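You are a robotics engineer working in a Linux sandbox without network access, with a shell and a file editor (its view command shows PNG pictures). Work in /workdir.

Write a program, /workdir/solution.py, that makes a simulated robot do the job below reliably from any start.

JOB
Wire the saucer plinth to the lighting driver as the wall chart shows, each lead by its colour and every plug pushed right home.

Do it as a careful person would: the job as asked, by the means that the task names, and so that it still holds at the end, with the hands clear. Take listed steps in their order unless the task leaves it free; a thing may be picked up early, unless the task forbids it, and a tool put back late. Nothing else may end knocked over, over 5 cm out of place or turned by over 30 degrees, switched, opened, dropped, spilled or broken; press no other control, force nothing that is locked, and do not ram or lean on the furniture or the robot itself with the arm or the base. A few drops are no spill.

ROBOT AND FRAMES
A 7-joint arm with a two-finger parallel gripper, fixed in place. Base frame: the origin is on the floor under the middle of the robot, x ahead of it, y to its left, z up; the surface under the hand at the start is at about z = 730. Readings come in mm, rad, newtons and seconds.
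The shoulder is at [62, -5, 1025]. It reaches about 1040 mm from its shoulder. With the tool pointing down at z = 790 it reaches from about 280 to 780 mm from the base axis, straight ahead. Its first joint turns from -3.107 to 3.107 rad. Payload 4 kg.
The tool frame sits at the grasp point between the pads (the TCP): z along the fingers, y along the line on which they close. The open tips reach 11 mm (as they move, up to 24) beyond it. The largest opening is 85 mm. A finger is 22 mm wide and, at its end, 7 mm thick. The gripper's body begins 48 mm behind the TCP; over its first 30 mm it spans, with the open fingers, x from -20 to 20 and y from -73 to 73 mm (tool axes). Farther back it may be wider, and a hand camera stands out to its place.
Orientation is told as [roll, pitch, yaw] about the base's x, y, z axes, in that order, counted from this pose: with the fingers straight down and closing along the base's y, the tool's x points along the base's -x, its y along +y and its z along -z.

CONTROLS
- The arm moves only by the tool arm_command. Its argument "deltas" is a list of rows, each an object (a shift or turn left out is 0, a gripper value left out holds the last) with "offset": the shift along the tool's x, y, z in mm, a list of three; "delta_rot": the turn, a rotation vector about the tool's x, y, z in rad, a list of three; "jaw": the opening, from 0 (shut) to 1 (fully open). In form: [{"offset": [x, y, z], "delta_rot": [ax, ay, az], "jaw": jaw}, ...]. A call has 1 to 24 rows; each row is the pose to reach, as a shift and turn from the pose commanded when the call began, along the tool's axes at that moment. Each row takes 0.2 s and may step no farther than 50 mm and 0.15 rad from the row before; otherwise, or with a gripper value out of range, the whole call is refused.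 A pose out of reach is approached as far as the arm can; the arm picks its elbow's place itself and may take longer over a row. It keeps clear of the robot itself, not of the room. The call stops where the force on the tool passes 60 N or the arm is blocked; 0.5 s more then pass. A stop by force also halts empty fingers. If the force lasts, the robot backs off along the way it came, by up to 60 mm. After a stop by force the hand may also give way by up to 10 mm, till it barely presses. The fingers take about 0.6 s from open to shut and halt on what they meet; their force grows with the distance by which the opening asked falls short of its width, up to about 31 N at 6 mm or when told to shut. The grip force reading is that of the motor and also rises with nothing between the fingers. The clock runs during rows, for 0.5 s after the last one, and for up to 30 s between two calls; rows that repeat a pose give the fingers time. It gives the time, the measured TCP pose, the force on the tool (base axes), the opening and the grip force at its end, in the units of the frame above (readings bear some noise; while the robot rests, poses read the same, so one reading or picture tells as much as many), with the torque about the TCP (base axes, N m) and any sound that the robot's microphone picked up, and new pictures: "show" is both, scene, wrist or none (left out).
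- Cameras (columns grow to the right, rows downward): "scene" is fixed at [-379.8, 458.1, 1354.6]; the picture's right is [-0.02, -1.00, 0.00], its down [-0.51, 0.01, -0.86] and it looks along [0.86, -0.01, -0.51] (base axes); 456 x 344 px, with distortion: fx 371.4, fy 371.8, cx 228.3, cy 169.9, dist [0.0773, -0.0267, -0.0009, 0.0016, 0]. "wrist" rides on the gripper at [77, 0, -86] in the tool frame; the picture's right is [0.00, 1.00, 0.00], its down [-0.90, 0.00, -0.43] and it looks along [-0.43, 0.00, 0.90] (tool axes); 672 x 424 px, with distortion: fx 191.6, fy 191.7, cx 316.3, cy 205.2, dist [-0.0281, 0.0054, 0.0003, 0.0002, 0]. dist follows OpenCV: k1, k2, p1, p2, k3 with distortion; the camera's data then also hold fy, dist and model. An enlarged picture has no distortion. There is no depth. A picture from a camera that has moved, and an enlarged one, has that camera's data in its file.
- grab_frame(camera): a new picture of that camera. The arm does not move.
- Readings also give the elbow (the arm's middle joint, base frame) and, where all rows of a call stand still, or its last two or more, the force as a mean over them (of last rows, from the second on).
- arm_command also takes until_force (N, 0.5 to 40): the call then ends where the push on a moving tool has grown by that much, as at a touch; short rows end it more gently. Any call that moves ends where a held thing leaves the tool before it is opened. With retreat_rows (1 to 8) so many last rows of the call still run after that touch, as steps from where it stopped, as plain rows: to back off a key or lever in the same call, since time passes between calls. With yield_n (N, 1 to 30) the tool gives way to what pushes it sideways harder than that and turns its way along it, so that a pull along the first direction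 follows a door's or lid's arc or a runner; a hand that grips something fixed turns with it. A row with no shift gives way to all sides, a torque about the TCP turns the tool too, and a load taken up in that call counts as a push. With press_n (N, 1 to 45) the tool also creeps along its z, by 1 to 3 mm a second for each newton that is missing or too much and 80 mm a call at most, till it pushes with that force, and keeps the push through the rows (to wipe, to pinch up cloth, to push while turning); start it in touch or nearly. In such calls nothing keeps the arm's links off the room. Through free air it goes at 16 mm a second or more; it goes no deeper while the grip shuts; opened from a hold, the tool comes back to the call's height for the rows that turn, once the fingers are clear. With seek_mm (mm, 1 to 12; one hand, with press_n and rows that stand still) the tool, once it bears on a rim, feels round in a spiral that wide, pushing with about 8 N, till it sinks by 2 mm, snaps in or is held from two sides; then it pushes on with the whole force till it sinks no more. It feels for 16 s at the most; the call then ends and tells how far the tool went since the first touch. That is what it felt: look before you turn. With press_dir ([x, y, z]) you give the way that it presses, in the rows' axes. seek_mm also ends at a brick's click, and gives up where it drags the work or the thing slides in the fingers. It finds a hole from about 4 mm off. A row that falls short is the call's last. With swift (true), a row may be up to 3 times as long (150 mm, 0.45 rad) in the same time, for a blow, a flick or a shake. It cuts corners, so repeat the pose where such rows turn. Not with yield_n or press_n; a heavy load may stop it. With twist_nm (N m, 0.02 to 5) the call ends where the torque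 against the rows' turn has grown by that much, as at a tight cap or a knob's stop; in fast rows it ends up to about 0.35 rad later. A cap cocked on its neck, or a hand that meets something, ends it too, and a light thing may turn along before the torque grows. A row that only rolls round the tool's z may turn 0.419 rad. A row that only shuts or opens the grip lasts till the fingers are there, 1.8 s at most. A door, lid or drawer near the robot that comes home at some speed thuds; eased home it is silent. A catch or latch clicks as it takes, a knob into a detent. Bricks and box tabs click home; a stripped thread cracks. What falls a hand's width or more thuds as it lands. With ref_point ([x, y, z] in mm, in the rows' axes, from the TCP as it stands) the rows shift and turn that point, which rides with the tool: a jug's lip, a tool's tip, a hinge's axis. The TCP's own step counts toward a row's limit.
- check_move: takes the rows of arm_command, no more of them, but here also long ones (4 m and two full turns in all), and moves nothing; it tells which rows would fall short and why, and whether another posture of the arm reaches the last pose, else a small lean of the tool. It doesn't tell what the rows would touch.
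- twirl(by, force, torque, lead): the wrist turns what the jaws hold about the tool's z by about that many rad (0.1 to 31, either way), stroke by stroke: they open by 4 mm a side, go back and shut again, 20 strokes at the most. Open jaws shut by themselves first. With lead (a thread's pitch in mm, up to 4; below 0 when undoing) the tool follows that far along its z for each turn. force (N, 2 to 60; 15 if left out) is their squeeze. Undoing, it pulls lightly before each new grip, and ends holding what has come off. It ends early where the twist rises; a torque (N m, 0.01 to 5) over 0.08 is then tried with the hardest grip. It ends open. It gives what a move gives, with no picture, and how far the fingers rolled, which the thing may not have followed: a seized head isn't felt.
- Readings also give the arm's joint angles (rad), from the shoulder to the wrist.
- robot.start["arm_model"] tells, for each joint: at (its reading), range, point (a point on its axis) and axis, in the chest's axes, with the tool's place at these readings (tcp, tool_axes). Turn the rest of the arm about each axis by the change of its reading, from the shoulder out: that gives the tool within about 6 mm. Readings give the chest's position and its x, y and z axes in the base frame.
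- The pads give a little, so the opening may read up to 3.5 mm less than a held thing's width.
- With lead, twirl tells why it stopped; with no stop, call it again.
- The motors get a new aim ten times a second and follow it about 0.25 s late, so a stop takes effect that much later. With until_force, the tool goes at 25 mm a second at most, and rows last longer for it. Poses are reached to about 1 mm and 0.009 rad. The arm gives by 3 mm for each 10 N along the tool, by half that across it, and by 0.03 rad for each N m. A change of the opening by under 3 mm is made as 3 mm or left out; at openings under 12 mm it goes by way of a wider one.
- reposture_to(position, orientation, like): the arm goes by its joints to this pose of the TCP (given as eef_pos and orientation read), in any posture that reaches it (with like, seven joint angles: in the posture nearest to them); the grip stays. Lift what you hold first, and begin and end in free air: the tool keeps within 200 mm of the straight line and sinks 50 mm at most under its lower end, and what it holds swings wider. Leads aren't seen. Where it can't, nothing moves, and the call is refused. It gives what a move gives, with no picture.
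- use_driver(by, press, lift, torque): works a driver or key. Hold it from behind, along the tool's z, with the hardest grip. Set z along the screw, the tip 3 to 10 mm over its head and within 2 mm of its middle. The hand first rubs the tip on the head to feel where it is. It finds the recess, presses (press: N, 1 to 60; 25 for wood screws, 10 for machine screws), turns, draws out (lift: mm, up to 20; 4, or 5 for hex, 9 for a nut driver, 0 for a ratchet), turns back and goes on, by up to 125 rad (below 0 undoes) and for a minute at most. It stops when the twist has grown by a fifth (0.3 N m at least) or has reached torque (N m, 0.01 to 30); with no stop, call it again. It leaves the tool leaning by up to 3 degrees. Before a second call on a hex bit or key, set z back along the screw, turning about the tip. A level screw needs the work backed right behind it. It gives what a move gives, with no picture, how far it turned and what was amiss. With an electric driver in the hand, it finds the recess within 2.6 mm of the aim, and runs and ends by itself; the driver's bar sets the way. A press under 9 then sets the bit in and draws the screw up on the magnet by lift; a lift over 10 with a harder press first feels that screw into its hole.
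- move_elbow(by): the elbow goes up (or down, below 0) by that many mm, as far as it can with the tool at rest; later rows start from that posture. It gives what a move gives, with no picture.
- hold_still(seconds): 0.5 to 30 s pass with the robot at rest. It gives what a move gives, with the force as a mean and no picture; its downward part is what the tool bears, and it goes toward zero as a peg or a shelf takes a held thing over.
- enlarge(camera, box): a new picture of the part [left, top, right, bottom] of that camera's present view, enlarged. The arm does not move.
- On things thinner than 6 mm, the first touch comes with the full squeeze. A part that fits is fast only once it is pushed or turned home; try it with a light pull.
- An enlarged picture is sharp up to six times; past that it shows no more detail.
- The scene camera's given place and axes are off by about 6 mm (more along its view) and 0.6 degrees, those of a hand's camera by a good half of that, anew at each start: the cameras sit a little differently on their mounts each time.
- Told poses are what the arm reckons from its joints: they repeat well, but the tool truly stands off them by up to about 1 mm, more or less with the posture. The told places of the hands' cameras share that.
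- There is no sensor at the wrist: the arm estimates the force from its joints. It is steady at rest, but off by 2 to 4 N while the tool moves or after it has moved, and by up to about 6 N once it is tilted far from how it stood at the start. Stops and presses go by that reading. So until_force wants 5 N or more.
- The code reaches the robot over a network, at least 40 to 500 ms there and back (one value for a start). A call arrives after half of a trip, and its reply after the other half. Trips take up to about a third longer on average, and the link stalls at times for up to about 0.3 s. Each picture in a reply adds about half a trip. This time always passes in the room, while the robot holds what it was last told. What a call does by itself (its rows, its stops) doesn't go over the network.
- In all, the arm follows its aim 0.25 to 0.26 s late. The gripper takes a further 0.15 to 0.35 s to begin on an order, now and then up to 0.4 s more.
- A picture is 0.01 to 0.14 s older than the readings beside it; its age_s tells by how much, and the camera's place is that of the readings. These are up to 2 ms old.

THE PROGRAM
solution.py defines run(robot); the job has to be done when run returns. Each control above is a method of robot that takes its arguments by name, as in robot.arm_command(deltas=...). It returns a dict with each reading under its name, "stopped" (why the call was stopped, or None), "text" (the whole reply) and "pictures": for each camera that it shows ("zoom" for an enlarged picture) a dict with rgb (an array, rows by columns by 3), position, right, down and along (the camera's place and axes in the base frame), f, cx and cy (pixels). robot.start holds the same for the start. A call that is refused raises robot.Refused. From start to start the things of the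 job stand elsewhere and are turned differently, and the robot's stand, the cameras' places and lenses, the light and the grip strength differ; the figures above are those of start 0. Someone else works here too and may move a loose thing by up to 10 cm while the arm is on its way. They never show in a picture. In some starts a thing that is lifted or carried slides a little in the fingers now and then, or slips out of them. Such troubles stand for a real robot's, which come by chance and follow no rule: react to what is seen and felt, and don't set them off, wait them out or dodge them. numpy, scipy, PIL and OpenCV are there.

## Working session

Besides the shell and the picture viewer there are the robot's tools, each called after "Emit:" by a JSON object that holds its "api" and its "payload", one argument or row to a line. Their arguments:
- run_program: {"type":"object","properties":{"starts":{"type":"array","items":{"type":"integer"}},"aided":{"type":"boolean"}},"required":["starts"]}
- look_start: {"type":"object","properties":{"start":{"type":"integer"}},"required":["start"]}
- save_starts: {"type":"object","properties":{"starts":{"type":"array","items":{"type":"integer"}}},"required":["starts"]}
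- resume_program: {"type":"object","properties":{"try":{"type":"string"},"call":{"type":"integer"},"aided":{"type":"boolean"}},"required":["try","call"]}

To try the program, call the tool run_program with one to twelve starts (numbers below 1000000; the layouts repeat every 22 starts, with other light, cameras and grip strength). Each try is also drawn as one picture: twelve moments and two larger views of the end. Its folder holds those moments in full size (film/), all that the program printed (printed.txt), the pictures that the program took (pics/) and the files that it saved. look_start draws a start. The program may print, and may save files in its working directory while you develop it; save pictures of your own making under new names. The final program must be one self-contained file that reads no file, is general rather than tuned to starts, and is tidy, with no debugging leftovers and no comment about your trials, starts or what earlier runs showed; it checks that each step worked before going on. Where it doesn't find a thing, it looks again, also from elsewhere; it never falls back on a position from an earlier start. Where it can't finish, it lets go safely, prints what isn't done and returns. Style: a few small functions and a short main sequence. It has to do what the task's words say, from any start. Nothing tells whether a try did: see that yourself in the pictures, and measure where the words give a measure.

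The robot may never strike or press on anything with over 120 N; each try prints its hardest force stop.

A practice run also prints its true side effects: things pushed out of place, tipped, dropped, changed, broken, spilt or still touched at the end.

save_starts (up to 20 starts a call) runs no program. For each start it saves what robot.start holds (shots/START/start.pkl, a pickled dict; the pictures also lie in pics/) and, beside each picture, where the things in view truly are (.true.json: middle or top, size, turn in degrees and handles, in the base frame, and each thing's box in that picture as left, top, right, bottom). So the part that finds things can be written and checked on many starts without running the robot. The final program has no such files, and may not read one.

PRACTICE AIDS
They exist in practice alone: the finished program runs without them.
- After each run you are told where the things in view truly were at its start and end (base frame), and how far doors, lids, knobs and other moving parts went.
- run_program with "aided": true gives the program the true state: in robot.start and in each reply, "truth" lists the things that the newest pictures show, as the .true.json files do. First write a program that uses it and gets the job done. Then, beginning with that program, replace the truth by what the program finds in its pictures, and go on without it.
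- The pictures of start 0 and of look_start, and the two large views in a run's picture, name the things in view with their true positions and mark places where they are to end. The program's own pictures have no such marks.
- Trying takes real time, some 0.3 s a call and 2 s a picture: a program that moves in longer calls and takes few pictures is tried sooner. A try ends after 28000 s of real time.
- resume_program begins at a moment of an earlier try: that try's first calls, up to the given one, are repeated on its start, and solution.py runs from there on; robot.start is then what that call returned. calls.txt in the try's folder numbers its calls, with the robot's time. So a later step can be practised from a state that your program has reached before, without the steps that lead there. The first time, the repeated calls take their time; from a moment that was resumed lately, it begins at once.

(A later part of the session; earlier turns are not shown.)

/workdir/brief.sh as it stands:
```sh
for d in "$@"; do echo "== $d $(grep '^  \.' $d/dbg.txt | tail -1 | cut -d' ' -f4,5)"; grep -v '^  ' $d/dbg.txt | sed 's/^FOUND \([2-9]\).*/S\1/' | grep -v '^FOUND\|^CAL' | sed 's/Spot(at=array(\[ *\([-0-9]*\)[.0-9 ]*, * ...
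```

View /workdir/my/m.png

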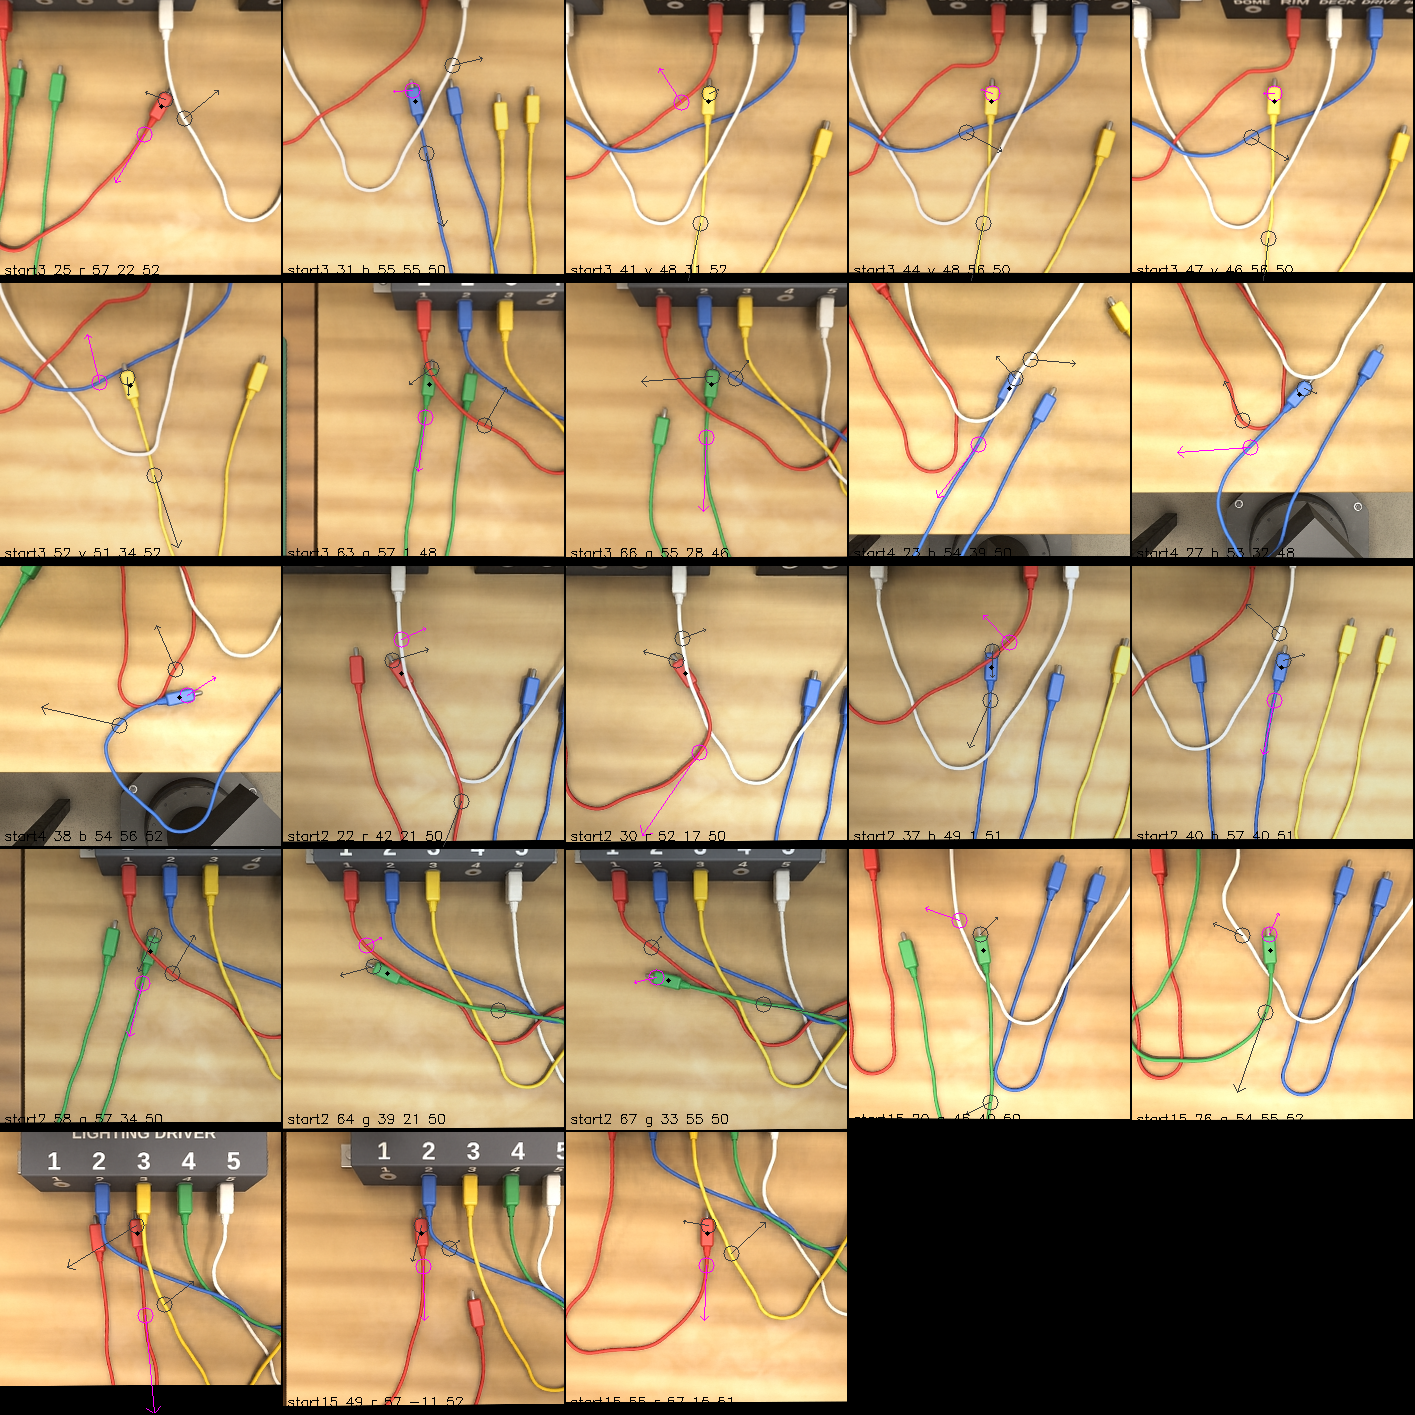

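Emit:
{"api": "run_program", "payload": {
  "starts": [115,116,117,118,120,121,122]
}}

```text
start 115: the program ran to its end; ended at 1342 s after 700 calls; force stops 0; side effects: none; picture: runs/014_start115/film.png
truly, at the start (base frame, mm): green lead middle [27.0, 599.0, 733.0]; green plug middle [75.0, 717.0, 736.0], turned -31.0 degrees; green plug middle [106.0, 692.0, 736.0], turned -30.0 degrees; red lead middle [44.0, 514.0, 733.0]; red plug middle [116.0, 616.0, 736.0], turned -42.0 degrees; red plug middle [142.0, 588.0, 736.0], turned -49.0 degrees; white lead middle [149.0, 417.0, 732.0]; white plug middle [184.0, 537.0, 736.0], turned -25.0 degrees; white plug middle [220.0, 520.0, 736.0], turned -25.0 degrees; blue lead middle [268.0, 349.0, 734.0]; blue plug middle [307.0, 468.0, 736.0], turned -27.0 degrees; blue plug middle [342.0, 448.0, 736.0], turned -28.0 degrees; yellow lead middle [337.0, 310.0, 734.0]; yellow plug middle [435.0, 385.0, 736.0], turned -61.0 degrees; yellow plug middle [455.0, 351.0, 736.0], turned -61.0 degrees; rover middle [-221.0, 660.0, 746.0], turned -37.0 degrees
truly, at the end (base frame, mm): green lead middle [252.0, 466.0, 742.0]; green plug middle [209.0, 640.0, 756.0], turned -43.0 degrees; green plug middle [417.0, 433.0, 756.0], turned -45.0 degrees; red lead middle [175.0, 553.0, 741.0]; red plug middle [129.0, 721.0, 756.0], turned -45.0 degrees; red plug middle [337.0, 513.0, 756.0], turned -45.0 degrees; white lead middle [222.0, 494.0, 740.0]; white plug middle [236.0, 614.0, 756.0], turned -45.0 degrees; white plug middle [363.0, 487.0, 756.0], turned -46.0 degrees; blue lead middle [233.0, 534.0, 745.0]; blue plug middle [156.0, 694.0, 756.0], turned -44.0 degrees; blue plug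 middle [390.0, 460.0, 756.0], turned -45.0 degrees; yellow lead middle [182.0, 538.0, 753.0]; yellow plug middle [183.0, 668.0, 756.0], turned -28.0 degrees; yellow plug middle [310.0, 540.0, 756.0], turned 153.0 degrees
All five leads are wired and every plug is home.

start 116: the program ran to its end; ended at 529 s after 278 calls; force stops 0; side effects: none; picture: runs/014_start116/film.png
truly, at the start (base frame, mm): green lead middle [22.0, 558.0, 733.0]; green plug middle [68.0, 673.0, 736.0], turned -31.0 degrees; green plug middle [103.0, 652.0, 736.0], turned -31.0 degrees; red lead middle [137.0, 447.0, 733.0]; red plug middle [194.0, 557.0, 736.0], turned -37.0 degrees; red plug middle [227.0, 534.0, 736.0], turned -37.0 degrees; white lead middle [174.0, 400.0, 732.0]; white plug middle [253.0, 496.0, 736.0], turned -49.0 degrees; white plug middle [280.0, 466.0, 736.0], turned -49.0 degrees; blue lead middle [257.0, 365.0, 732.0]; blue plug middle [346.0, 452.0, 736.0], turned -55.0 degrees; blue plug middle [369.0, 419.0, 736.0], turned -55.0 degrees; yellow lead middle [358.0, 216.0, 732.0]; yellow plug middle [377.0, 339.0, 736.0], turned -18.0 degrees; yellow plug middle [415.0, 326.0, 736.0], turned -18.0 degrees; spacer middle [484.0, 187.0, 743.0], turned -45.0 degrees
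truly, at the end (base frame, mm): green lead middle [282.0, 435.0, 745.0]; green plug middle [245.0, 605.0, 756.0], turned -45.0 degrees; green plug middle [453.0, 398.0, 756.0], turned -45.0 degrees; red lead middle [208.0, 515.0, 743.0]; red plug middle [164.0, 686.0, 755.0], turned -46.0 degrees; red plug middle [372.0, 478.0, 756.0], turned -46.0 degrees; white lead middle [254.0, 435.0, 739.0]; white plug middle [272.0, 578.0, 756.0], turned -45.0 degrees; white plug middle [399.0, 451.0, 756.0], turned -46.0 degrees; blue lead middle [260.0, 482.0, 742.0]; blue plug middle [191.0, 658.0, 756.0], turned -43.0 degrees; blue plug middle [426.0, 424.0, 756.0], turned -45.0 degrees; yellow lead middle [202.0, 486.0, 742.0]; yellow plug middle [218.0, 632.0, 756.0], turned -44.0 degrees; yellow plug middle [345.0, 505.0, 756.0], turned -45.0 degrees
All five leads are wired and every plug is home.

start 117: the program ran to its end; ended at 2585 s after 1868 calls; force stops 0; side effects: none; picture: runs/014_start117/film.png
truly, at the start (base frame, mm): green lead middle [398.0, 471.0, 733.0]; green plug middle [519.0, 444.0, 736.0], turned -111.0 degrees; green plug middle [505.0, 407.0, 736.0], turned -111.0 degrees; red lead middle [354.0, 366.0, 733.0]; red plug middle [478.0, 364.0, 736.0], turned -100.0 degrees; red plug middle [471.0, 325.0, 736.0], turned -100.0 degrees; white lead middle [321.0, 290.0, 732.0]; white plug middle [444.0, 271.0, 736.0], turned -108.0 degrees; white plug middle [432.0, 233.0, 736.0], turned -108.0 degrees; blue lead middle [358.0, 110.0, 733.0]; blue plug middle [487.0, 140.0, 736.0], turned -84.0 degrees; blue plug middle [474.0, 102.0, 736.0], turned -84.0 degrees; yellow lead middle [389.0, 53.0, 733.0];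 yellow plug middle [512.0, 41.0, 736.0], turned -103.0 degrees; yellow plug middle [503.0, 2.0, 736.0], turned -103.0 degrees; spacer middle [425.0, -160.0, 743.0], turned -90.0 degrees
truly, at the end (base frame, mm): green lead middle [398.0, 471.0, 733.0]; green plug middle [519.0, 444.0, 736.0], turned -111.0 degrees; green plug middle [505.0, 407.0, 736.0], turned -111.0 degrees; red lead middle [338.0, 390.0, 733.0]; red plug middle [478.0, 364.0, 736.0], turned -100.0 degrees; red plug middle [420.0, 330.0, 736.0], turned -97.0 degrees; white lead middle [443.0, 203.0, 742.0]; white plug middle [551.0, 267.0, 756.0], turned -89.0 degrees; white plug middle [551.0, 88.0, 756.0], turned -92.0 degrees; blue lead middle [472.0, 215.0, 742.0]; blue plug middle [551.0, 381.0, 756.0], turned -89.0 degrees; blue plug middle [550.0, 50.0, 756.0], turned -92.0 degrees; yellow lead middle [426.0, 221.0, 738.0]; yellow plug middle [551.0, 343.0, 756.0], turned -89.0 degrees; yellow plug middle [467.0, 40.0, 736.0], turned -151.0 degrees
Not done: the red plug is not seen home in the driver.
Not done: the green plug is not seen home in the driver.
Not done: the red plug is not seen home in the plinth.
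Not done: the yellow plug is not seen home in the plinth.
Not done: the green plug is not seen home in the plinth.

start 118: the program ran to its end; ended at 636 s after 332 calls; force stops 0; side effects: none; picture: runs/014_start118/film.png
truly, at the start (base frame, mm): green lead middle [108.0, 522.0, 733.0]; green plug middle [130.0, 644.0, 736.0], turned -20.0 degrees; green plug middle [167.0, 631.0, 736.0], turned -20.0 degrees; red lead middle [166.0, 494.0, 733.0]; red plug middle [249.0, 584.0, 736.0], turned -37.0 degrees; red plug middle [274.0, 556.0, 736.0], turned -54.0 degrees; white lead middle [220.0, 398.0, 732.0]; white plug middle [307.0, 488.0, 736.0], turned -53.0 degrees; white plug middle [331.0, 456.0, 736.0], turned -53.0 degrees; blue lead middle [361.0, 339.0, 733.0]; blue plug middle [421.0, 447.0, 736.0], turned -37.0 degrees; blue plug middle [453.0, 424.0, 736.0], turned -43.0 degrees; yellow lead middle [367.0, 279.0, 733.0]; yellow plug middle [479.0, 333.0, 736.0], turned -73.0 degrees; yellow plug middle [490.0, 295.0, 736.0], turned -73.0 degrees; rover middle [-115.0, 624.0, 746.0], turned -37.0 degrees
truly, at the end (base frame, mm): green lead middle [350.0, 469.0, 753.0]; green plug middle [315.0, 605.0, 756.0], turned -45.0 degrees; green plug middle [523.0, 398.0, 756.0], turned -46.0 degrees; red lead middle [306.0, 528.0, 750.0]; red plug middle [235.0, 685.0, 756.0], turned -42.0 degrees; red plug middle [443.0, 478.0, 756.0], turned -45.0 degrees; white lead middle [325.0, 465.0, 740.0]; white plug middle [342.0, 578.0, 756.0], turned -45.0 degrees; white plug middle [470.0, 451.0, 756.0], turned -45.0 degrees; blue lead middle [331.0, 482.0, 743.0]; blue plug middle [262.0, 659.0, 756.0], turned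 -44.0 degrees; blue plug middle [496.0, 425.0, 756.0], turned -46.0 degrees; yellow lead middle [320.0, 482.0, 756.0]; yellow plug middle [289.0, 632.0, 756.0], turned -44.0 degrees; yellow plug middle [416.0, 505.0, 756.0], turned -45.0 degrees
All five leads are wired and every plug is home.

start 120: the program ran to its end; ended at 673 s after 341 calls; force stops 0; side effects: none; picture: runs/014_start120/film.png
truly, at the start (base frame, mm): green lead middle [85.0, 524.0, 733.0]; green plug middle [158.0, 624.0, 736.0], turned -43.0 degrees; green plug middle [186.0, 595.0, 736.0], turned -50.0 degrees; red lead middle [154.0, 497.0, 733.0]; red plug middle [249.0, 576.0, 736.0], turned -56.0 degrees; red plug middle [271.0, 542.0, 736.0], turned -61.0 degrees; white lead middle [254.0, 469.0, 732.0]; white plug middle [359.0, 536.0, 736.0], turned -67.0 degrees; white plug middle [375.0, 499.0, 736.0], turned -67.0 degrees; blue lead middle [282.0, 275.0, 732.0]; blue plug middle [311.0, 398.0, 736.0], turned -19.0 degrees; blue plug middle [341.0, 382.0, 736.0], turned -26.0 degrees; yellow lead middle [383.0, 302.0, 732.0]; yellow plug middle [462.0, 394.0, 736.0], turned -51.0 degrees; yellow plug middle [492.0, 366.0, 736.0], turned -50.0 degrees; rover middle [-115.0, 624.0, 746.0], turned -37.0 degrees
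truly, at the end (base frame, mm): green lead middle [353.0, 435.0, 745.0]; green plug middle [316.0, 605.0, 756.0], turned -45.0 degrees; green plug middle [523.0, 398.0, 756.0], turned -46.0 degrees; red lead middle [275.0, 520.0, 744.0]; red plug middle [235.0, 686.0, 756.0], turned -45.0 degrees; red plug middle [442.0, 478.0, 756.0], turned -46.0 degrees; white lead middle [324.0, 435.0, 739.0]; white plug middle [342.0, 579.0, 756.0], turned -45.0 degrees; white plug middle [469.0, 451.0, 756.0], turned -46.0 degrees; blue lead middle [324.0, 488.0, 740.0]; blue plug middle [262.0, 659.0, 757.0], turned -45.0 degrees; blue plug middle [496.0, 425.0, 756.0], turned -47.0 degrees; yellow lead middle [273.0, 486.0, 742.0]; yellow plug middle [289.0, 632.0, 756.0], turned -44.0 degrees; yellow plug middle [416.0, 505.0, 756.0], turned -45.0 degrees
All five leads are wired and every plug is home.

start 121: the program ran to its end; ended at 725 s after 389 calls; force stops 0; side effects: none; picture: runs/014_start121/film.png
truly, at the start (base frame, mm): green lead middle [102.0, 514.0, 733.0]; green plug middle [162.0, 623.0, 736.0], turned -38.0 degrees; green plug middle [194.0, 598.0, 736.0], turned -38.0 degrees; red lead middle [203.0, 422.0, 733.0]; red plug middle [244.0, 538.0, 736.0], turned -26.0 degrees; red plug middle [280.0, 522.0, 736.0], turned -32.0 degrees; white lead middle [241.0, 396.0, 733.0]; white plug middle [320.0, 492.0, 736.0], turned -49.0 degrees; white plug middle [347.0, 462.0, 736.0], turned -48.0 degrees; blue lead middle [353.0, 356.0, 732.0]; blue plug middle [421.0, 461.0, 736.0], turned -42.0 degrees; blue plug middle [451.0, 434.0, 736.0], turned -42.0 degrees; yellow lead middle [395.0, 258.0, 732.0]; yellow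 plug middle [493.0, 334.0, 736.0], turned -62.0 degrees; yellow plug middle [512.0, 299.0, 736.0], turned -62.0 degrees
truly, at the end (base frame, mm): green lead middle [352.0, 435.0, 744.0]; green plug middle [316.0, 605.0, 756.0], turned -45.0 degrees; green plug middle [523.0, 398.0, 756.0], turned -46.0 degrees; red lead middle [278.0, 523.0, 745.0]; red plug middle [235.0, 686.0, 756.0], turned -44.0 degrees; red plug middle [443.0, 478.0, 756.0], turned -45.0 degrees; white lead middle [324.0, 436.0, 739.0]; white plug middle [342.0, 578.0, 756.0], turned -45.0 degrees; white plug middle [470.0, 451.0, 756.0], turned -45.0 degrees; blue lead middle [331.0, 487.0, 743.0]; blue plug middle [262.0, 659.0, 756.0], turned -45.0 degrees; blue plug middle [496.0, 424.0, 756.0], turned -46.0 degrees; yellow lead middle [271.0, 488.0, 743.0]; yellow plug middle [289.0, 632.0, 756.0], turned -44.0 degrees; yellow plug middle [416.0, 505.0, 756.0], turned -45.0 degrees
All five leads are wired and every plug is home.

start 122: the program ran to its end; ended at 699 s after 331 calls; force stops 0; side effects: none; picture: runs/014_start122/film.png
truly, at the start (base frame, mm): green lead middle [15.0, 527.0, 733.0]; green plug middle [105.0, 613.0, 736.0], turned -56.0 degrees; green plug middle [128.0, 580.0, 736.0], turned -56.0 degrees; red lead middle [117.0, 510.0, 733.0]; red plug middle [186.0, 614.0, 736.0], turned -43.0 degrees; red plug middle [216.0, 586.0, 736.0], turned -43.0 degrees; white lead middle [188.0, 360.0, 733.0]; white plug middle [238.0, 476.0, 736.0], turned -32.0 degrees; white plug middle [269.0, 451.0, 736.0], turned -34.0 degrees; blue lead middle [235.0, 300.0, 733.0]; blue plug middle [338.0, 369.0, 736.0], turned -61.0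 degrees; blue plug middle [355.0, 333.0, 736.0], turned -66.0 degrees; yellow lead middle [351.0, 196.0, 732.0]; yellow plug middle [435.0, 288.0, 736.0], turned -52.0 degrees; yellow plug middle [460.0, 256.0, 736.0], turned -52.0 degrees; rover middle [-151.0, 589.0, 746.0], turned -37.0 degrees
truly, at the end (base frame, mm): green lead middle [314.0, 402.0, 751.0]; green plug middle [280.0, 570.0, 757.0], turned -45.0 degrees; green plug middle [488.0, 362.0, 755.0], turned -46.0 degrees; red lead middle [240.0, 476.0, 742.0]; red plug middle [200.0, 650.0, 756.0], turned -44.0 degrees; red plug middle [407.0, 443.0, 756.0], turned -45.0 degrees; white lead middle [292.0, 442.0, 750.0]; white plug middle [307.0, 543.0, 756.0], turned -45.0 degrees; white plug middle [434.0, 416.0, 756.0], turned -45.0 degrees; blue lead middle [291.0, 457.0, 755.0]; blue plug middle [227.0, 624.0, 756.0], turned -45.0 degrees; blue plug middle [461.0, 389.0, 756.0], turned -46.0 degrees; yellow lead middle [242.0, 447.0, 745.0]; yellow plug middle [253.0, 597.0, 756.0], turned -44.0 degrees; yellow plug middle [381.0, 470.0, 756.0], turned -44.0 degrees
All five leads are wired and every plug is home.
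```

```bash
cd /workdir && sh brief.sh runs/014_start117 | cut -c1-1500; sh brief.sh runs/014_start115 | cut -c1-2500; grep CAL runs/014_*/dbg.txt | cut -c1-140
```

```text
== runs/014_start117 1867 2584.6
w h-0.2 0.88 35.0|w h-0.3 0.88 33.5|P 1.7; w h-0.2 0.88 67.2|P -0.1; b h0.1 0.9 30.2|b h0.1 0.72 8.7|CLEAR own 53 16 52 @ 38 by 60|w1.6|b h0.2 0.9 28.5|P 4.8?|PP -2.1; b h0.0 0.9 39.5|P -1.5; r h-0.1 0.86 8.7|CLEAR own 57 17 52 @ 33 by 56|w6.0|r h-0.1 0.91 20.4|LANDED [ 7.56 -4.4  96.77]|FAILED 20.0|r h-0.1 0.92 20.4|CLEAR own 57 32 52 @ 33 by 55|LANDED [ 33.    -8.45 114.1 ]|w16.0|r h-0.1 0.91 20.7|LANDED [ 9.42 -1.95 96.07]|FAILED 20.0|r h-0.1 0.91 20.7|CLEAR own 55 32 52 @ 53 by 75|LANDED [ 55.78 -11.76 136.5 ]|w16.0|r h-0.1 0.91 20.3|LANDED [ 22.45  -2.37 114.47]|FAILED 20.0|r h-0.1 0.91 20.3|CLEAR own 54 32 52 @ 68 by 90|LANDED [ 66.37 -17.92 146.1 ]|w16.0|r h-0.1 0.91 20.7|LANDED [  9.31  -2.   109.97]|FAILED 20.0|r h-0.1 0.91 20.2|CLEAR aside 52 32 52 @ 30 by 27|w1.6|r h-0.1 0.91 35.6|LANDED [ 11.25  -3.79 111.77]|FAILED 20.4|r h-0.1 0.91 35.5|CLEAR nose 52 56 -3 @ 8 by 4|LANDED [ 11.48  -5.74 128.8 ]|w20.4|r h-0.1 0.91 35.0|LANDED [ 22.05  -2.55 112.97]|FAILED 20.4|y h-0.4 0.92 35.9|y h-0.8 0.84 3.0|CLEAR aside 16 -11 22 @ 43 by 29|TAUT|w1.6|y h-0.9 0.82 14.1|CLEAR aside 7 -11 42 @ 21 by 20|LANDED [ 1.36  0.97 12.2 ]|w20.4|y h-0.8 0.81 14.3|CLEAR aside 7 -11 34 @ 28 by 46|LANDED [12.6   3.47 92.4 ]|w16.4|y h-0.8 0.81 15.2|CLEAR aside 6 -11 31 @ 20 by 13|LANDED [ 0.45 -0.33 12.  ]|w20.0|y h-0.8 0.8 13.6|CLEAR aside 7 -11 25 @ 43 by 50|LANDED [-1.2  -0.17 45.9 ]|w16.0|y h-0.8 0.81 13.0|CLEAR aside 11 -11 22 @ 29 by 47|LANDED [15.54  4.1  99.3 ]|w16.0|y h-0.8 0.79 14.0|C
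GAPS r-45.0! b-0.5 y-45.0! g-42.2! w0.0 r-45.0! b-0.5 y-44.0! g-43.0! w1.0|REPRESS red 0|LANDED [ -1.24 -29.98  60.37]|REPRESS yellow 0|REPRESS green 0|REPRESS red 1|REPRESS yellow 1|REPRESS green 1|REPRESS white 1|P -0.0?|PP -1.1?|r h-0.1 0.92 44.3|r h-0.1 0.92 34.0|LANDED [ 22.93  -2.58 101.47]|FAILED 22.8|r h-0.1 0.92 44.1|r h-0.1 0.92 33.5|CLEAR own 57 56 -3 @ 33 by 56|LANDED [32.35 -8.16 97.4 ]|w15.6|HOOKED [477.  361.3 875.4] [-0.5, 2.0, 2.0]|r h-0.1 0.91 34.1|LANDED [ 13.23  -2.24 111.97]|FAILED 20.8|r h-0.1 0.91 33.9|CLEAR nose 56 56 -3 @ 8 by 4|LANDED [ 11.22  -4.56 121.3 ]|w20.8|r h-0.1 0.91 33.7|LANDED [12.43 -3.33 91.87]|FAILED 20.8|r h-0.1 0.91 34.0|CLEAR own 56 48 -3 @ 48 by 70|LANDED [ 40.48  -9.43 124.8 ]|w16.0|r h-0.1 0.91 34.1|LANDED [10.57 -2.61 99.67]|FAILED 20.0|r h-0.1 0.91 34.0|CLEAR own 54 48 -3 @ 68 by 90|LANDED [ 70.13 -16.13 141.6 ]|w16.0|r h-0.1 0.91 34.3|LANDED [ 8.22 -3.09 99.97]|FAILED 20.0|r h-0.1 0.91 33.8|CLEAR own 52 48 -3 @ 88 by 100|LANDED [ 99.08 -24.83 164.5 ]|w16.0|r h-0.1 0.91 34.1|LANDED [ 11.95  -4.36 100.47]|FAILED 20.0|r h-0.1 0.91 33.9|CLEAR own 50 48 -3 @ 102 by 100|LANDED [109.11 -30.91 164.3 ]|w16.0|y h-0.4 0.92 53.2|y h-0.8 0.82 12.5|CLEAR aside 7 -11 38 @ 21 by 17|LANDED [ 0.5   0.55 11.9 ]|w20.0|y h-0.8 0.83 13.2|CLEAR aside 7 -11 34 @ 27 by 42|LANDED [ 19.45   6.32 107.3 ]|w16.0|y h-0.8 0.83 13.8|CLEAR aside 7 -11 31 @ 21 by 17|LANDED [ 1.06  0.63 12.  ]|w20.0|y h-0.8 0.85 12.5|CLEAR aside 7 -11 29 @ 28 by 42|LANDED [ 20.33
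GAPS r-43.0! b-0.2 y-40.9! g-43.5! w0.3 r-45.0! b-0.2 y-44.0! g-43.0! w-0.5|REPRESS red 0|LANDED [  0.76 -37.38  68.87]|REPRESS yellow 0|REPRESS green 0|REPRESS red 1|REPRESS yellow 1|REPRESS green 1|r h-0.1 0.92 44.1|r h-0.1 0.91 33.5|LANDED [18.52 -3.73 93.47]|FAILED 20.0|r h-0.1 0.92 44.1|r h-0.1 0.92 33.7|CLEAR own 57 56 -3 @ 33 by 56|LANDED [31.93 -7.47 89.4 ]|w16.0|r h-0.1 0.91 33.5|LANDED [14.57 -3.2  90.17]|FAILED 20.0|r h-0.1 0.91 34.1|CLEAR nose 55 56 -3 @ 8 by 6|LANDED [  5.63  -3.55 118.3 ]|w20.0|r h-0.1 0.92 33.9|LANDED [14.31 -2.4  99.47]|FAILED 20.0|r h-0.1 0.92 33.9|CLEAR own 55 48 -3 @ 53 by 75|LANDED [ 55.88 -12.18 134.3 ]|w16.0|r h-0.1 0.91 33.9|LANDED [ 14.15  -2.99 105.17]|FAILED 20.0|r h-0.1 0.91 33.9|CLEAR own 54 48 -3 @ 68 by 90|LANDED [ 65.91 -16.54 147.3 ]|w16.0|r h-0.1 0.91 33.8|LANDED [ 11.67  -1.49 105.47]|FAILED 20.0|r h-0.1 0.92 33.7|CLEAR own 52 48 -3 @ 83 by 100|LANDED [ 95.57 -22.5  161.8 ]|w16.0|r h-0.1 0.91 33.5|LANDED [13.46 -0.79 94.77]|FAILED 20.0|r h-0.1 0.91 34.0|CLEAR own 50 48 -3 @ 97 by 100|LANDED [106.57 -29.99 163.6 ]|w16.0|y h-0.4 0.92 53.2|y h-0.8 0.85 12.7|CLEAR aside 5 -11 46 @ 25 by 23|LANDED [ 0.79  1.07 53.4 ]|w16.0|y h-0.8 0.86 12.0|CLEAR aside 6 -11 37 @ 23 by 15|LANDED [-0.54 -0.86 11.5 ]|w16.0|y h-0.7 0.92 12.1|CLEAR aside 2 -11 46 @ 38 by 47|LANDED [ 18.07   5.11 100.9 ]|w16.0|y h-0.7 0.92 12.1|CLEAR aside 0 -11 37 @ 37 by 50|LANDED [13.96  3.82 95.5 ]|w16.0|y h-0.7 0.91 13.0|CLEAR aside -3 -11 36 @ 28 by 14|LANDED [0.
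GAPS r-45.0! b-0.5 y-44.2! g-42.0! w0.3 r-45.0! b0.5 y-43.7! g-44.5! w0.5|REPRESS red 0|LANDED [  0.16 -37.58  66.37]|REPRESS yellow 0|REPRESS green 0|REPRESS red 1|REPRESS yellow 1|REPRESS green 1|y h-0.6 0.92 51.2|y h-0.5 0.8 0.0|CLEAR own 44 -11 21 @ 138 by 100|TAUT|w2.8|HOOKED [377.6 179.3 805.5] [-0.2, 2.4, 1.3]|y h-0.5 0.79 3.1|CLEAR aside 45 4 51 @ 31 by 24|LANDED [ 0.04  2.95 72.6 ]|w16.0|y h-0.5 0.81 2.7|CLEAR own 45 4 44 @ 88 by 101|TAUT|w2.4|y h-0.1 0.92 15.4|CLEAR nose 46 56 49 @ 8 by 21|w12.8|y h-0.1 0.92 29.4|P -0.7; y h-1.0 0.91 52.9|LANDED [-2.4  -0.42 58.87]|FAILED 22.8|y h-1.0 0.91 52.9|CLEAR own 57 56 -3 @ 33 by 55|LANDED [-0.77 -0.34  7.5 ]|w15.6|y h-1.0 0.92 53.2|LANDED [-3.3   0.88 58.67]|FAILED 22.8|y h-1.0 0.91 52.9|CLEAR nose 56 56 -3 @ 8 by 15|w12.8|y h-1.0 0.91 51.5|LANDED [-0.1   0.5  63.07]|FAILED 22.8|y h-1.0 0.92 51.5|CLEAR own 57 56 -3 @ 33 by 55|LANDED [-1.22  1.01 46.4 ]|w15.6|y h-1.0 0.91 51.6|LANDED [-1.37  1.56 62.47]|FAILED 22.8|r h-0.1 0.92 44.2|r h-0.1 0.91 33.0|LANDED [17.82 -1.74 94.97]|FAILED 22.8|r h-0.1 0.92 44.2|r h-0.1 0.91 32.9|CLEAR own 57 56 -3 @ 33 by 56|LANDED [ 32.65  -7.85 100.7 ]|w15.6|r h-0.1 0.91 33.4|LANDED [ 16.86  -2.74 111.67]|FAILED 22.8|r h-0.1 0.92 33.0|CLEAR nose 55 56 -3 @ 8 by 6|LANDED [ 16.63  -2.65 120.8 ]|w22.8|r h-0.1 0.91 33.3|LANDED [ 15.06  -2.15 104.57]|FAILED 22.8|r h-0.1 0.91 33.4|CLEAR own 55 48 -3 @ 53 by 75|LANDED [ 53.06 -12.72 131.3 ]|w15.6|r h-0.1 0.91 33.5|LANDED [ 7.22 -4.29 94.57]|FAILED 22.
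GAPS r7.0! b-1.2 y-0.7 g-41.0! w-0.5 r-45.0! b0.7 y-44.0! g-44.5! w0.5|REPRESS red 0|LANDED [ -0.24 -33.68  66.07]|REPRESS green 0|REPRESS red 1|REPRESS yellow 1|REPRESS green 1|
== runs/014_start115 699 1341.9
w h1.1 0.89 33.7|w h1.1 0.89 34.6|P 0.2; w h1.2 0.89 250.0|P 0.5; r h0.7 0.92 32.0|r h0.8 0.92 31.1|P 0.3; r h0.6 0.92 60.3|P -0.1; b h1.0 0.91 19.4|b h1.0 0.9 14.5|CLEAR own 57 35 46 @ 33 by 55|w6.0|b h1.2 0.89 37.2|P -0.2; b h1.0 0.92 19.4|P 0.1; S2|S3|g h1.0 0.84 33.4|g h1.0 0.7 2.9|CLEAR own 54 -11 48 @ 63 by 85|w2.9|g h1.0 0.9 27.8|P -0.3; g h2.2 0.9 9.3|CLEAR aside 48 44 51 @ 32 by 37|w1.7|g h2.2 0.9 19.4|P -1.0; y h-0.4 0.92 33.6|y h-0.2 0.93 34.4|P 0.3; y h-0.5 0.95 27.0|P 7.9?|FAILED 5 13.2 [-0.6, -1.4, -0.4]|FAILED 13.2|y h-0.8 0.86 15.4|CLEAR nose 19 56 46 @ 8 by 19|w13.2|y h-0.7 0.94 22.2|P 3.5?|PP 0.5?|FAILED 5 13.2 [2.9, 4.2, -3.8]|FAILED 12.7|y h-0.8 0.88 8.5|CLEAR aside 33 40 46 @ 27 by 12|TAUT|w1.7|y h-0.8 0.88 8.5|CLEAR nose 34 47 44 @ 16 by 28|w12.7|y h-0.9 0.87 15.4|CLEAR aside 32 40 44 @ 29 by 12|TAUT|w1.7|y h-0.9 0.88 12.5|CLEAR nose 30 40 36 @ 8 by 20|w13.2|y h-0.9 0.88 14.0|CLEAR nose 28 39 29 @ 16 by 18|TAUT|w13.2|y h-0.9 0.88 13.7|CLEAR nose 27 31 28 @ 16 by 18|w13.2|y h-0.9 0.88 15.3|CLEAR nose 23 31 30 @ 16 by 16|w13.2|y h-0.9 0.89 14.9|CLEAR own 26 23 16 @ 146 by 100|LANDED [0.46 0.98 4.1 ]|w15.6
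GAPS r0.7 b0.5 y0.9 g0.4 w0.9 r0.2 b0.2 y-30.4! g0.5 w1.2|REPRESS yellow 0|P -0.8?|PP -1.4?|REPRESS white 0|P -0.2?|PP -1.0?|REPRESS yellow 1|REPRESS white 1|P -1.4?|PP -2.3?|y h-0.9 0.9 13.3|CLEAR nose 18 56 33 @ 8 by 18|w12.7|y h-0.9 0.89 15.1|CLEAR nose 24 48 32 @ 8 by 17|w12.7|y h-0.9 0.88 15.7|CLEAR nose 25 40 38 @ 8 by 16|w12.7|y h-0.9 0.88 17.6|CLEAR aside 27 32 32 @ 24 by 11|LANDED [-0.06  1.52 12.8 ]|w15.6|y h-1.0 0.87 16.7|CLEAR aside 23 32 38 @ 27 by 11|TAUT|w1.9|y h-0.9 0.88 16.3|CLEAR aside 24 32 34 @ 28 by 13|TAUT|w2.4|y h-0.9 0.88 15.4|CLEAR nose 23 32 22 @ 8 by 16|w13.2|y h-1.0 0.87 17.9|CLEAR own 25 24 20 @ 146 by 100|w1.7|y h-0.1 0.92 8.3|CLEAR aside 32 24 49 @ 48 by 15|w1.7|y h-0.3 0.93 8.0|CLEAR aside 43 32 50 @ 34 by 36|w1.9|y h-0.2 0.92 11.5|CLEAR aside 42 31 50 @ 46 by 44|TAUT|w1.9|y h-0.2 0.93 21.2|P -0.3?|PP -5.0?|FAILED 5 12.7 [-2.6, -0.1, 1.3]|FAILED 12.7
GAPS r0.9 b0.7 y0.7 g0.7 w0.4 r0.4 b0.4 y-30.4! g0.9 w0.0|REPRESS red 0|P -1.3?|PP -2.1?|REPRESS yellow 1|REPRESS green 1|P -0.6?|PP -2.1?|y h-0.1 0.93 29.0|P 0.1
GAPS r0.0 b0.0 y0.0 g0.4 w-0.2 r0.7 b0.9 y0.9 g-0.0 w0.2|REPRESS blue 1|P -0.5?|PP -1.9?|REPRESS yellow 1|P 0.1?|PP -1.0?
GAPS r0.5 b0.5 y0.9 g0.9 w0.9 r0.7 b-0.4 y0.0 g-0.2 w0.4|
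runs/014_start115/dbg.txt:CAL 30 [-4.24  4.49  0.3 ] [-0.1  -0.04  0.33] rms 0.95 [(array([192.7, 677.4, 757. ]), 44.9), (array([373.3, 496.
runs/014_start116/dbg.txt:CAL 30 [-0.48  0.44 -1.07] [ 0.09 -0.07  0.01] rms 0.38 [(array([226.9, 640.9, 757. ]), 45.3), (array([407.7, 460.
runs/014_start117/dbg.txt:CAL 30 [-3.75 -1.09 -0.82] [ 0.02  0.16 -0.12] rms 0.58 [(array([564.8, 344.2, 757. ]), 0.7), (array([565.2,  87.9
runs/014_start118/dbg.txt:CAL 30 [ 4.31 -0.26  1.81] [ 0.19 -0.14  0.56] rms 0.32 [(array([297.3, 642.5, 757. ]), 44.9), (array([478.5, 461.
runs/014_start120/dbg.txt:CAL 30 [-1.78 -1.07  4.34] [0.15 0.13 0.26] rms 0.39 [(array([297.8, 642. , 757. ]), 44.8), (array([478.7, 461.2, 
runs/014_start121/dbg.txt:CAL 30 [-0.22  2.36  2.11] [-0.22  0.14 -0.33] rms 0.54 [(array([298. , 641.9, 757. ]), 45.3), (array([479.2, 461.
runs/014_start122/dbg.txt:CAL 30 [-0.24 -1.98  3.74] [-0.21  0.33 -0.2 ] rms 0.35 [(array([264. , 606.4, 757. ]), 45.1), (array([445. , 425.
```

```bash
cd /workdir && n=$(grep -n -m1 LANDED runs/014_start117/dbg.txt | cut -d: -f1); sed -n "$((n-22)),$((n+12))p" runs/014_start117/dbg.txt | grep -v FOUND | cut -c1-330; grep -m8 '^  \.' runs/014_start117/dbg.txt | cut -c1-200; grep -h '^  \.' runs/014_start11[568]/dbg.txt | sed -n '2,4p' | cut -c1-200
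```

```text
  . 117 219.0 [509.2, 330.8, 973.2] [0.0, 0.004, 0.014] F [-1.4, 0.2, 1.9] w 22.8 0.0 q [1.203, -1.173, 1.841, -3.051]  
  pic 118 zoom clear index 32
CLEAR own 57 17 52 @ 33 by 56
  . 119 220.8 [439.2, 331.1, 818.6] [-0.002, -0.002, -0.168] F [-1.8, 1.1, 3.0] w 15.6 0.1 q [1.644, -1.344, 1.648, -3.065]  
  . 120 221.7 [439.1, 328.9, 776.8] [-0.002, 0.0, -0.166] F [-1.2, 0.8, 0.6] w 15.6 0.2 q [1.676, -1.41, 1.6, -3.044]  
  . 121 223.2 [438.6, 329.6, 755.2] [-0.002, 0.0, -0.166] F [0.1, 0.7, 0.9] w 15.6 0.1 q [1.682, -1.442, 1.569, -3.042]  
  . 122 224.8 [438.5, 329.5, 755.1] [-0.002, 0.0, -0.166] F [-0.2, 0.7, 1.0] w 6.0 39.7 q [1.682, -1.442, 1.569, -3.042]  
  . 123 227.2 [396.0, 336.8, 765.3] [-0.002, 0.0, -0.166] F [-1.4, 0.4, -0.4] w 6.0 39.6 q [1.777, -1.419, 1.574, -3.051]  
  . 124 228.8 [399.2, 336.1, 790.1] [-0.002, 0.0, -0.166] F [-1.0, -0.1, -0.6] w 6.0 39.9 q [1.759, -1.375, 1.606, -3.056]  
  . 125 230.8 [384.2, 338.9, 758.4] [-0.004, 0.0, -0.166] F [0.2, 1.5, 2.4] w 6.0 39.8 q [1.805, -1.433, 1.574, -3.053]  
CORD 6.0
  . 126 232.4 [384.2, 338.9, 758.4] [-0.004, 0.0, -0.166] F [0.1, 1.5, 2.5] w 22.8 0.1 q [1.805, -1.433, 1.574, -3.053]  
  . 127 238.0 [384.5, 338.4, 883.5] [-0.002, 0.0, -0.166] F [-1.9, 0.4, 0.2] w 22.8 0.0 q [1.702, -1.297, 1.855, -3.061]  
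  . 128 240.2 [465.1, 353.7, 1013.8] [0.002, -0.005, 0.014] F [-1.0, -0.4, 0.3] w 22.8 0.0 q [1.208, -1.295, 2.046, -3.061]  
  pic 129 zoom over index 33
  . 130 242.4 [502.2, 358.9, 955.0] [0.002, -0.005, 0.014] F [-0.6, -0.8, 3.1] w 22.8 0.1 q [1.194, -1.477, 2.047, -3.06] {'out of reach, approached as far as the arm can': 'row 2 (row 2: joint 6, 7 at its end (1 is at the shoulder); short by 1'} OUT OF REACH
  pic 131 zoom near index 34
CLOSE red Spot(at=array([478.89, 364.47, 736.5 ]), heading=-0.15818530717958623) 0.91 20.4
  . 132 243.9 [486.2, 359.8, 888.4] [0.001, -0.108, -0.059] F [-3.2, 1.3, 2.4] w 20.0 0.0 q [1.452, -1.639, 2.047, -3.058] {'out of reach, approached as far as the arm can': 'row 2 (row 2: joint 6, 7 at its end (1 is at the shoulder); short by 2'} OUT OF REACH
  . 133 244.9 [482.4, 360.5, 861.4] [0.004, -0.131, -0.082] F [-0.8, 1.8, 2.0] w 20.0 0.0 q [1.517, -1.524, 1.838, -3.063] {'out of reach, approached as far as the arm can': 'row 2 (row 2: joint 7 at its end (1 is at the shoulder); short by 9.0 '} OUT OF REACH
  . 134 246.0 [480.0, 361.1, 852.9] [0.004, -0.133, -0.082] F [-1.3, 1.4, 1.5] w 20.0 0.1 q [1.531, -1.487, 1.772, -3.065] {'out of reach, approached as far as the arm can': 'row 2 (row 2: joint 7 at its end (1 is at the shoulder); short by 7.0 '} OUT OF REACH
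LANDED [ 7.56 -4.4  96.77]
FAILED 20.0
  . 135 247.7 [480.1, 361.1, 853.0] [0.003, -0.133, -0.073] F [-0.9, 0.9, 0.4] w 22.8 0.1 q [1.531, -1.487, 1.772, -3.056]  
  . 136 253.0 [464.9, 360.0, 962.4] [0.001, -0.134, -0.073] F [0.2, 1.0, -0.6] w 22.8 0.0 q [1.419, -1.484, 2.056, -3.067] {'out of reach, approached as far as the arm can': 'row 9 (row 9: joint 6, 7 at its end (1 is at the shoulder); short by 1'} OUT OF REACH
  . 137 254.0 [464.6, 354.3, 1014.0] [0.002, -0.003, 0.03] F [-1.1, -0.2, 0.6] w 22.8 0.0 q [1.206, -1.302, 2.053, -3.047]  
  pic 138 zoom over index 35
  . 139 255.7 [513.3, 359.3, 938.2] [0.001, -0.005, 0.018] F [-1.7, 0.6, 1.5] w 22.8 0.1 q [1.185, -1.534, 2.051, -3.061] {'out of reach, approached as far as the arm can': 'row 3 (row 3: joint 6, 7 at its end (1 is at the shoulder); short by 3'} OUT OF REACH
  pic 140 zoom near index 36
CLOSE red Spot(at=array([478.63, 364.21, 736.5 ]), heading=-0.1731853071795868) 0.92 20.4
  . 141 256.9 [512.5, 359.9, 943.6] [0.002, -0.005, 0.019] F [-3.0, 1.5, 0.2] w 22.8 0.0 q [1.176, -1.527, 2.054, -3.065] {'out of reach, approached as far as the arm can': 'row 1 (row 1: joint 6, 7 at its end (1 is at the shoulder); short by 3'} OUT OF REACH
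  pic 142 zoom clear index 37
CLEAR own 57 32 52 @ 33 by 55
  . 1 1.4 [416.5, 52.4, 1039.7] [-0.002, -0.002, 0.0] F [-1.9, -0.1, -0.1] w 85.2 0.1 q [1.754, 0.679, 1.546, 2.22]  
  . 2 16.3 [416.5, 52.0, 1040.0] [0.0, 0.004, 0.129] F [-0.6, 0.1, 0.5] w 85.2 0.0 q [1.702, -2.965, -1.293, -0.208]  
  . 3 17.5 [425.2, 53.5, 907.0] [0.0, -0.209, 0.122] F [-2.1, 0.5, 0.3] w 85.2 0.0 q [2.145, -2.524, -0.67, -0.649]  
  . 5 19.7 [432.6, 349.4, 906.4] [0.0, -0.206, 0.01] F [-1.0, 0.3, 0.2] w 85.2 0.1 q [1.644, -2.407, -1.005, -1.395]  
  . 7 21.7 [489.2, 299.6, 832.0] [-0.001, -0.211, 0.564] F [-1.6, -0.1, 0.4] w 85.2 0.1 q [1.754, -2.194, -0.787, -0.833]  
  . 9 23.4 [521.1, 346.6, 852.1] [-0.002, -0.208, 0.011] F [-2.0, -1.8, 0.8] w 85.2 0.1 q [1.482, -2.323, -0.97, -1.283]  
  . 11 25.2 [488.9, 394.3, 832.4] [-0.003, -0.209, -0.539] F [-1.3, 0.9, 1.4] w 85.2 0.1 q [1.33, -2.429, -1.093, -1.841]  
  . 13 28.0 [489.5, 42.3, 832.3] [0.003, -0.211, 0.56] F [-2.7, 1.2, 0.4] w 85.2 0.0 q [2.03, -2.044, -0.782, -0.482]  
  . 2 13.9 [253.7, 334.2, 1040.2] [-0.004, 0.002, 0.918] F [-0.2, 1.4, -2.2] w 85.2 0.1 q [1.628, -2.908, -1.318, -0.37]  
  . 3 15.4 [296.9, 392.1, 907.4] [0.0, -0.204, 0.923] F [-0.3, 0.5, -1.3] w 85.2 0.0 q [1.88, -2.615, -0.744, -0.595]  
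  . 5 17.5 [89.2, 582.8, 905.9] [-0.007, -0.206, 0.794] F [0.8, 1.0, -1.9] w 85.2 0.1 q [1.37, -2.519, -1.068, -1.21]  
```

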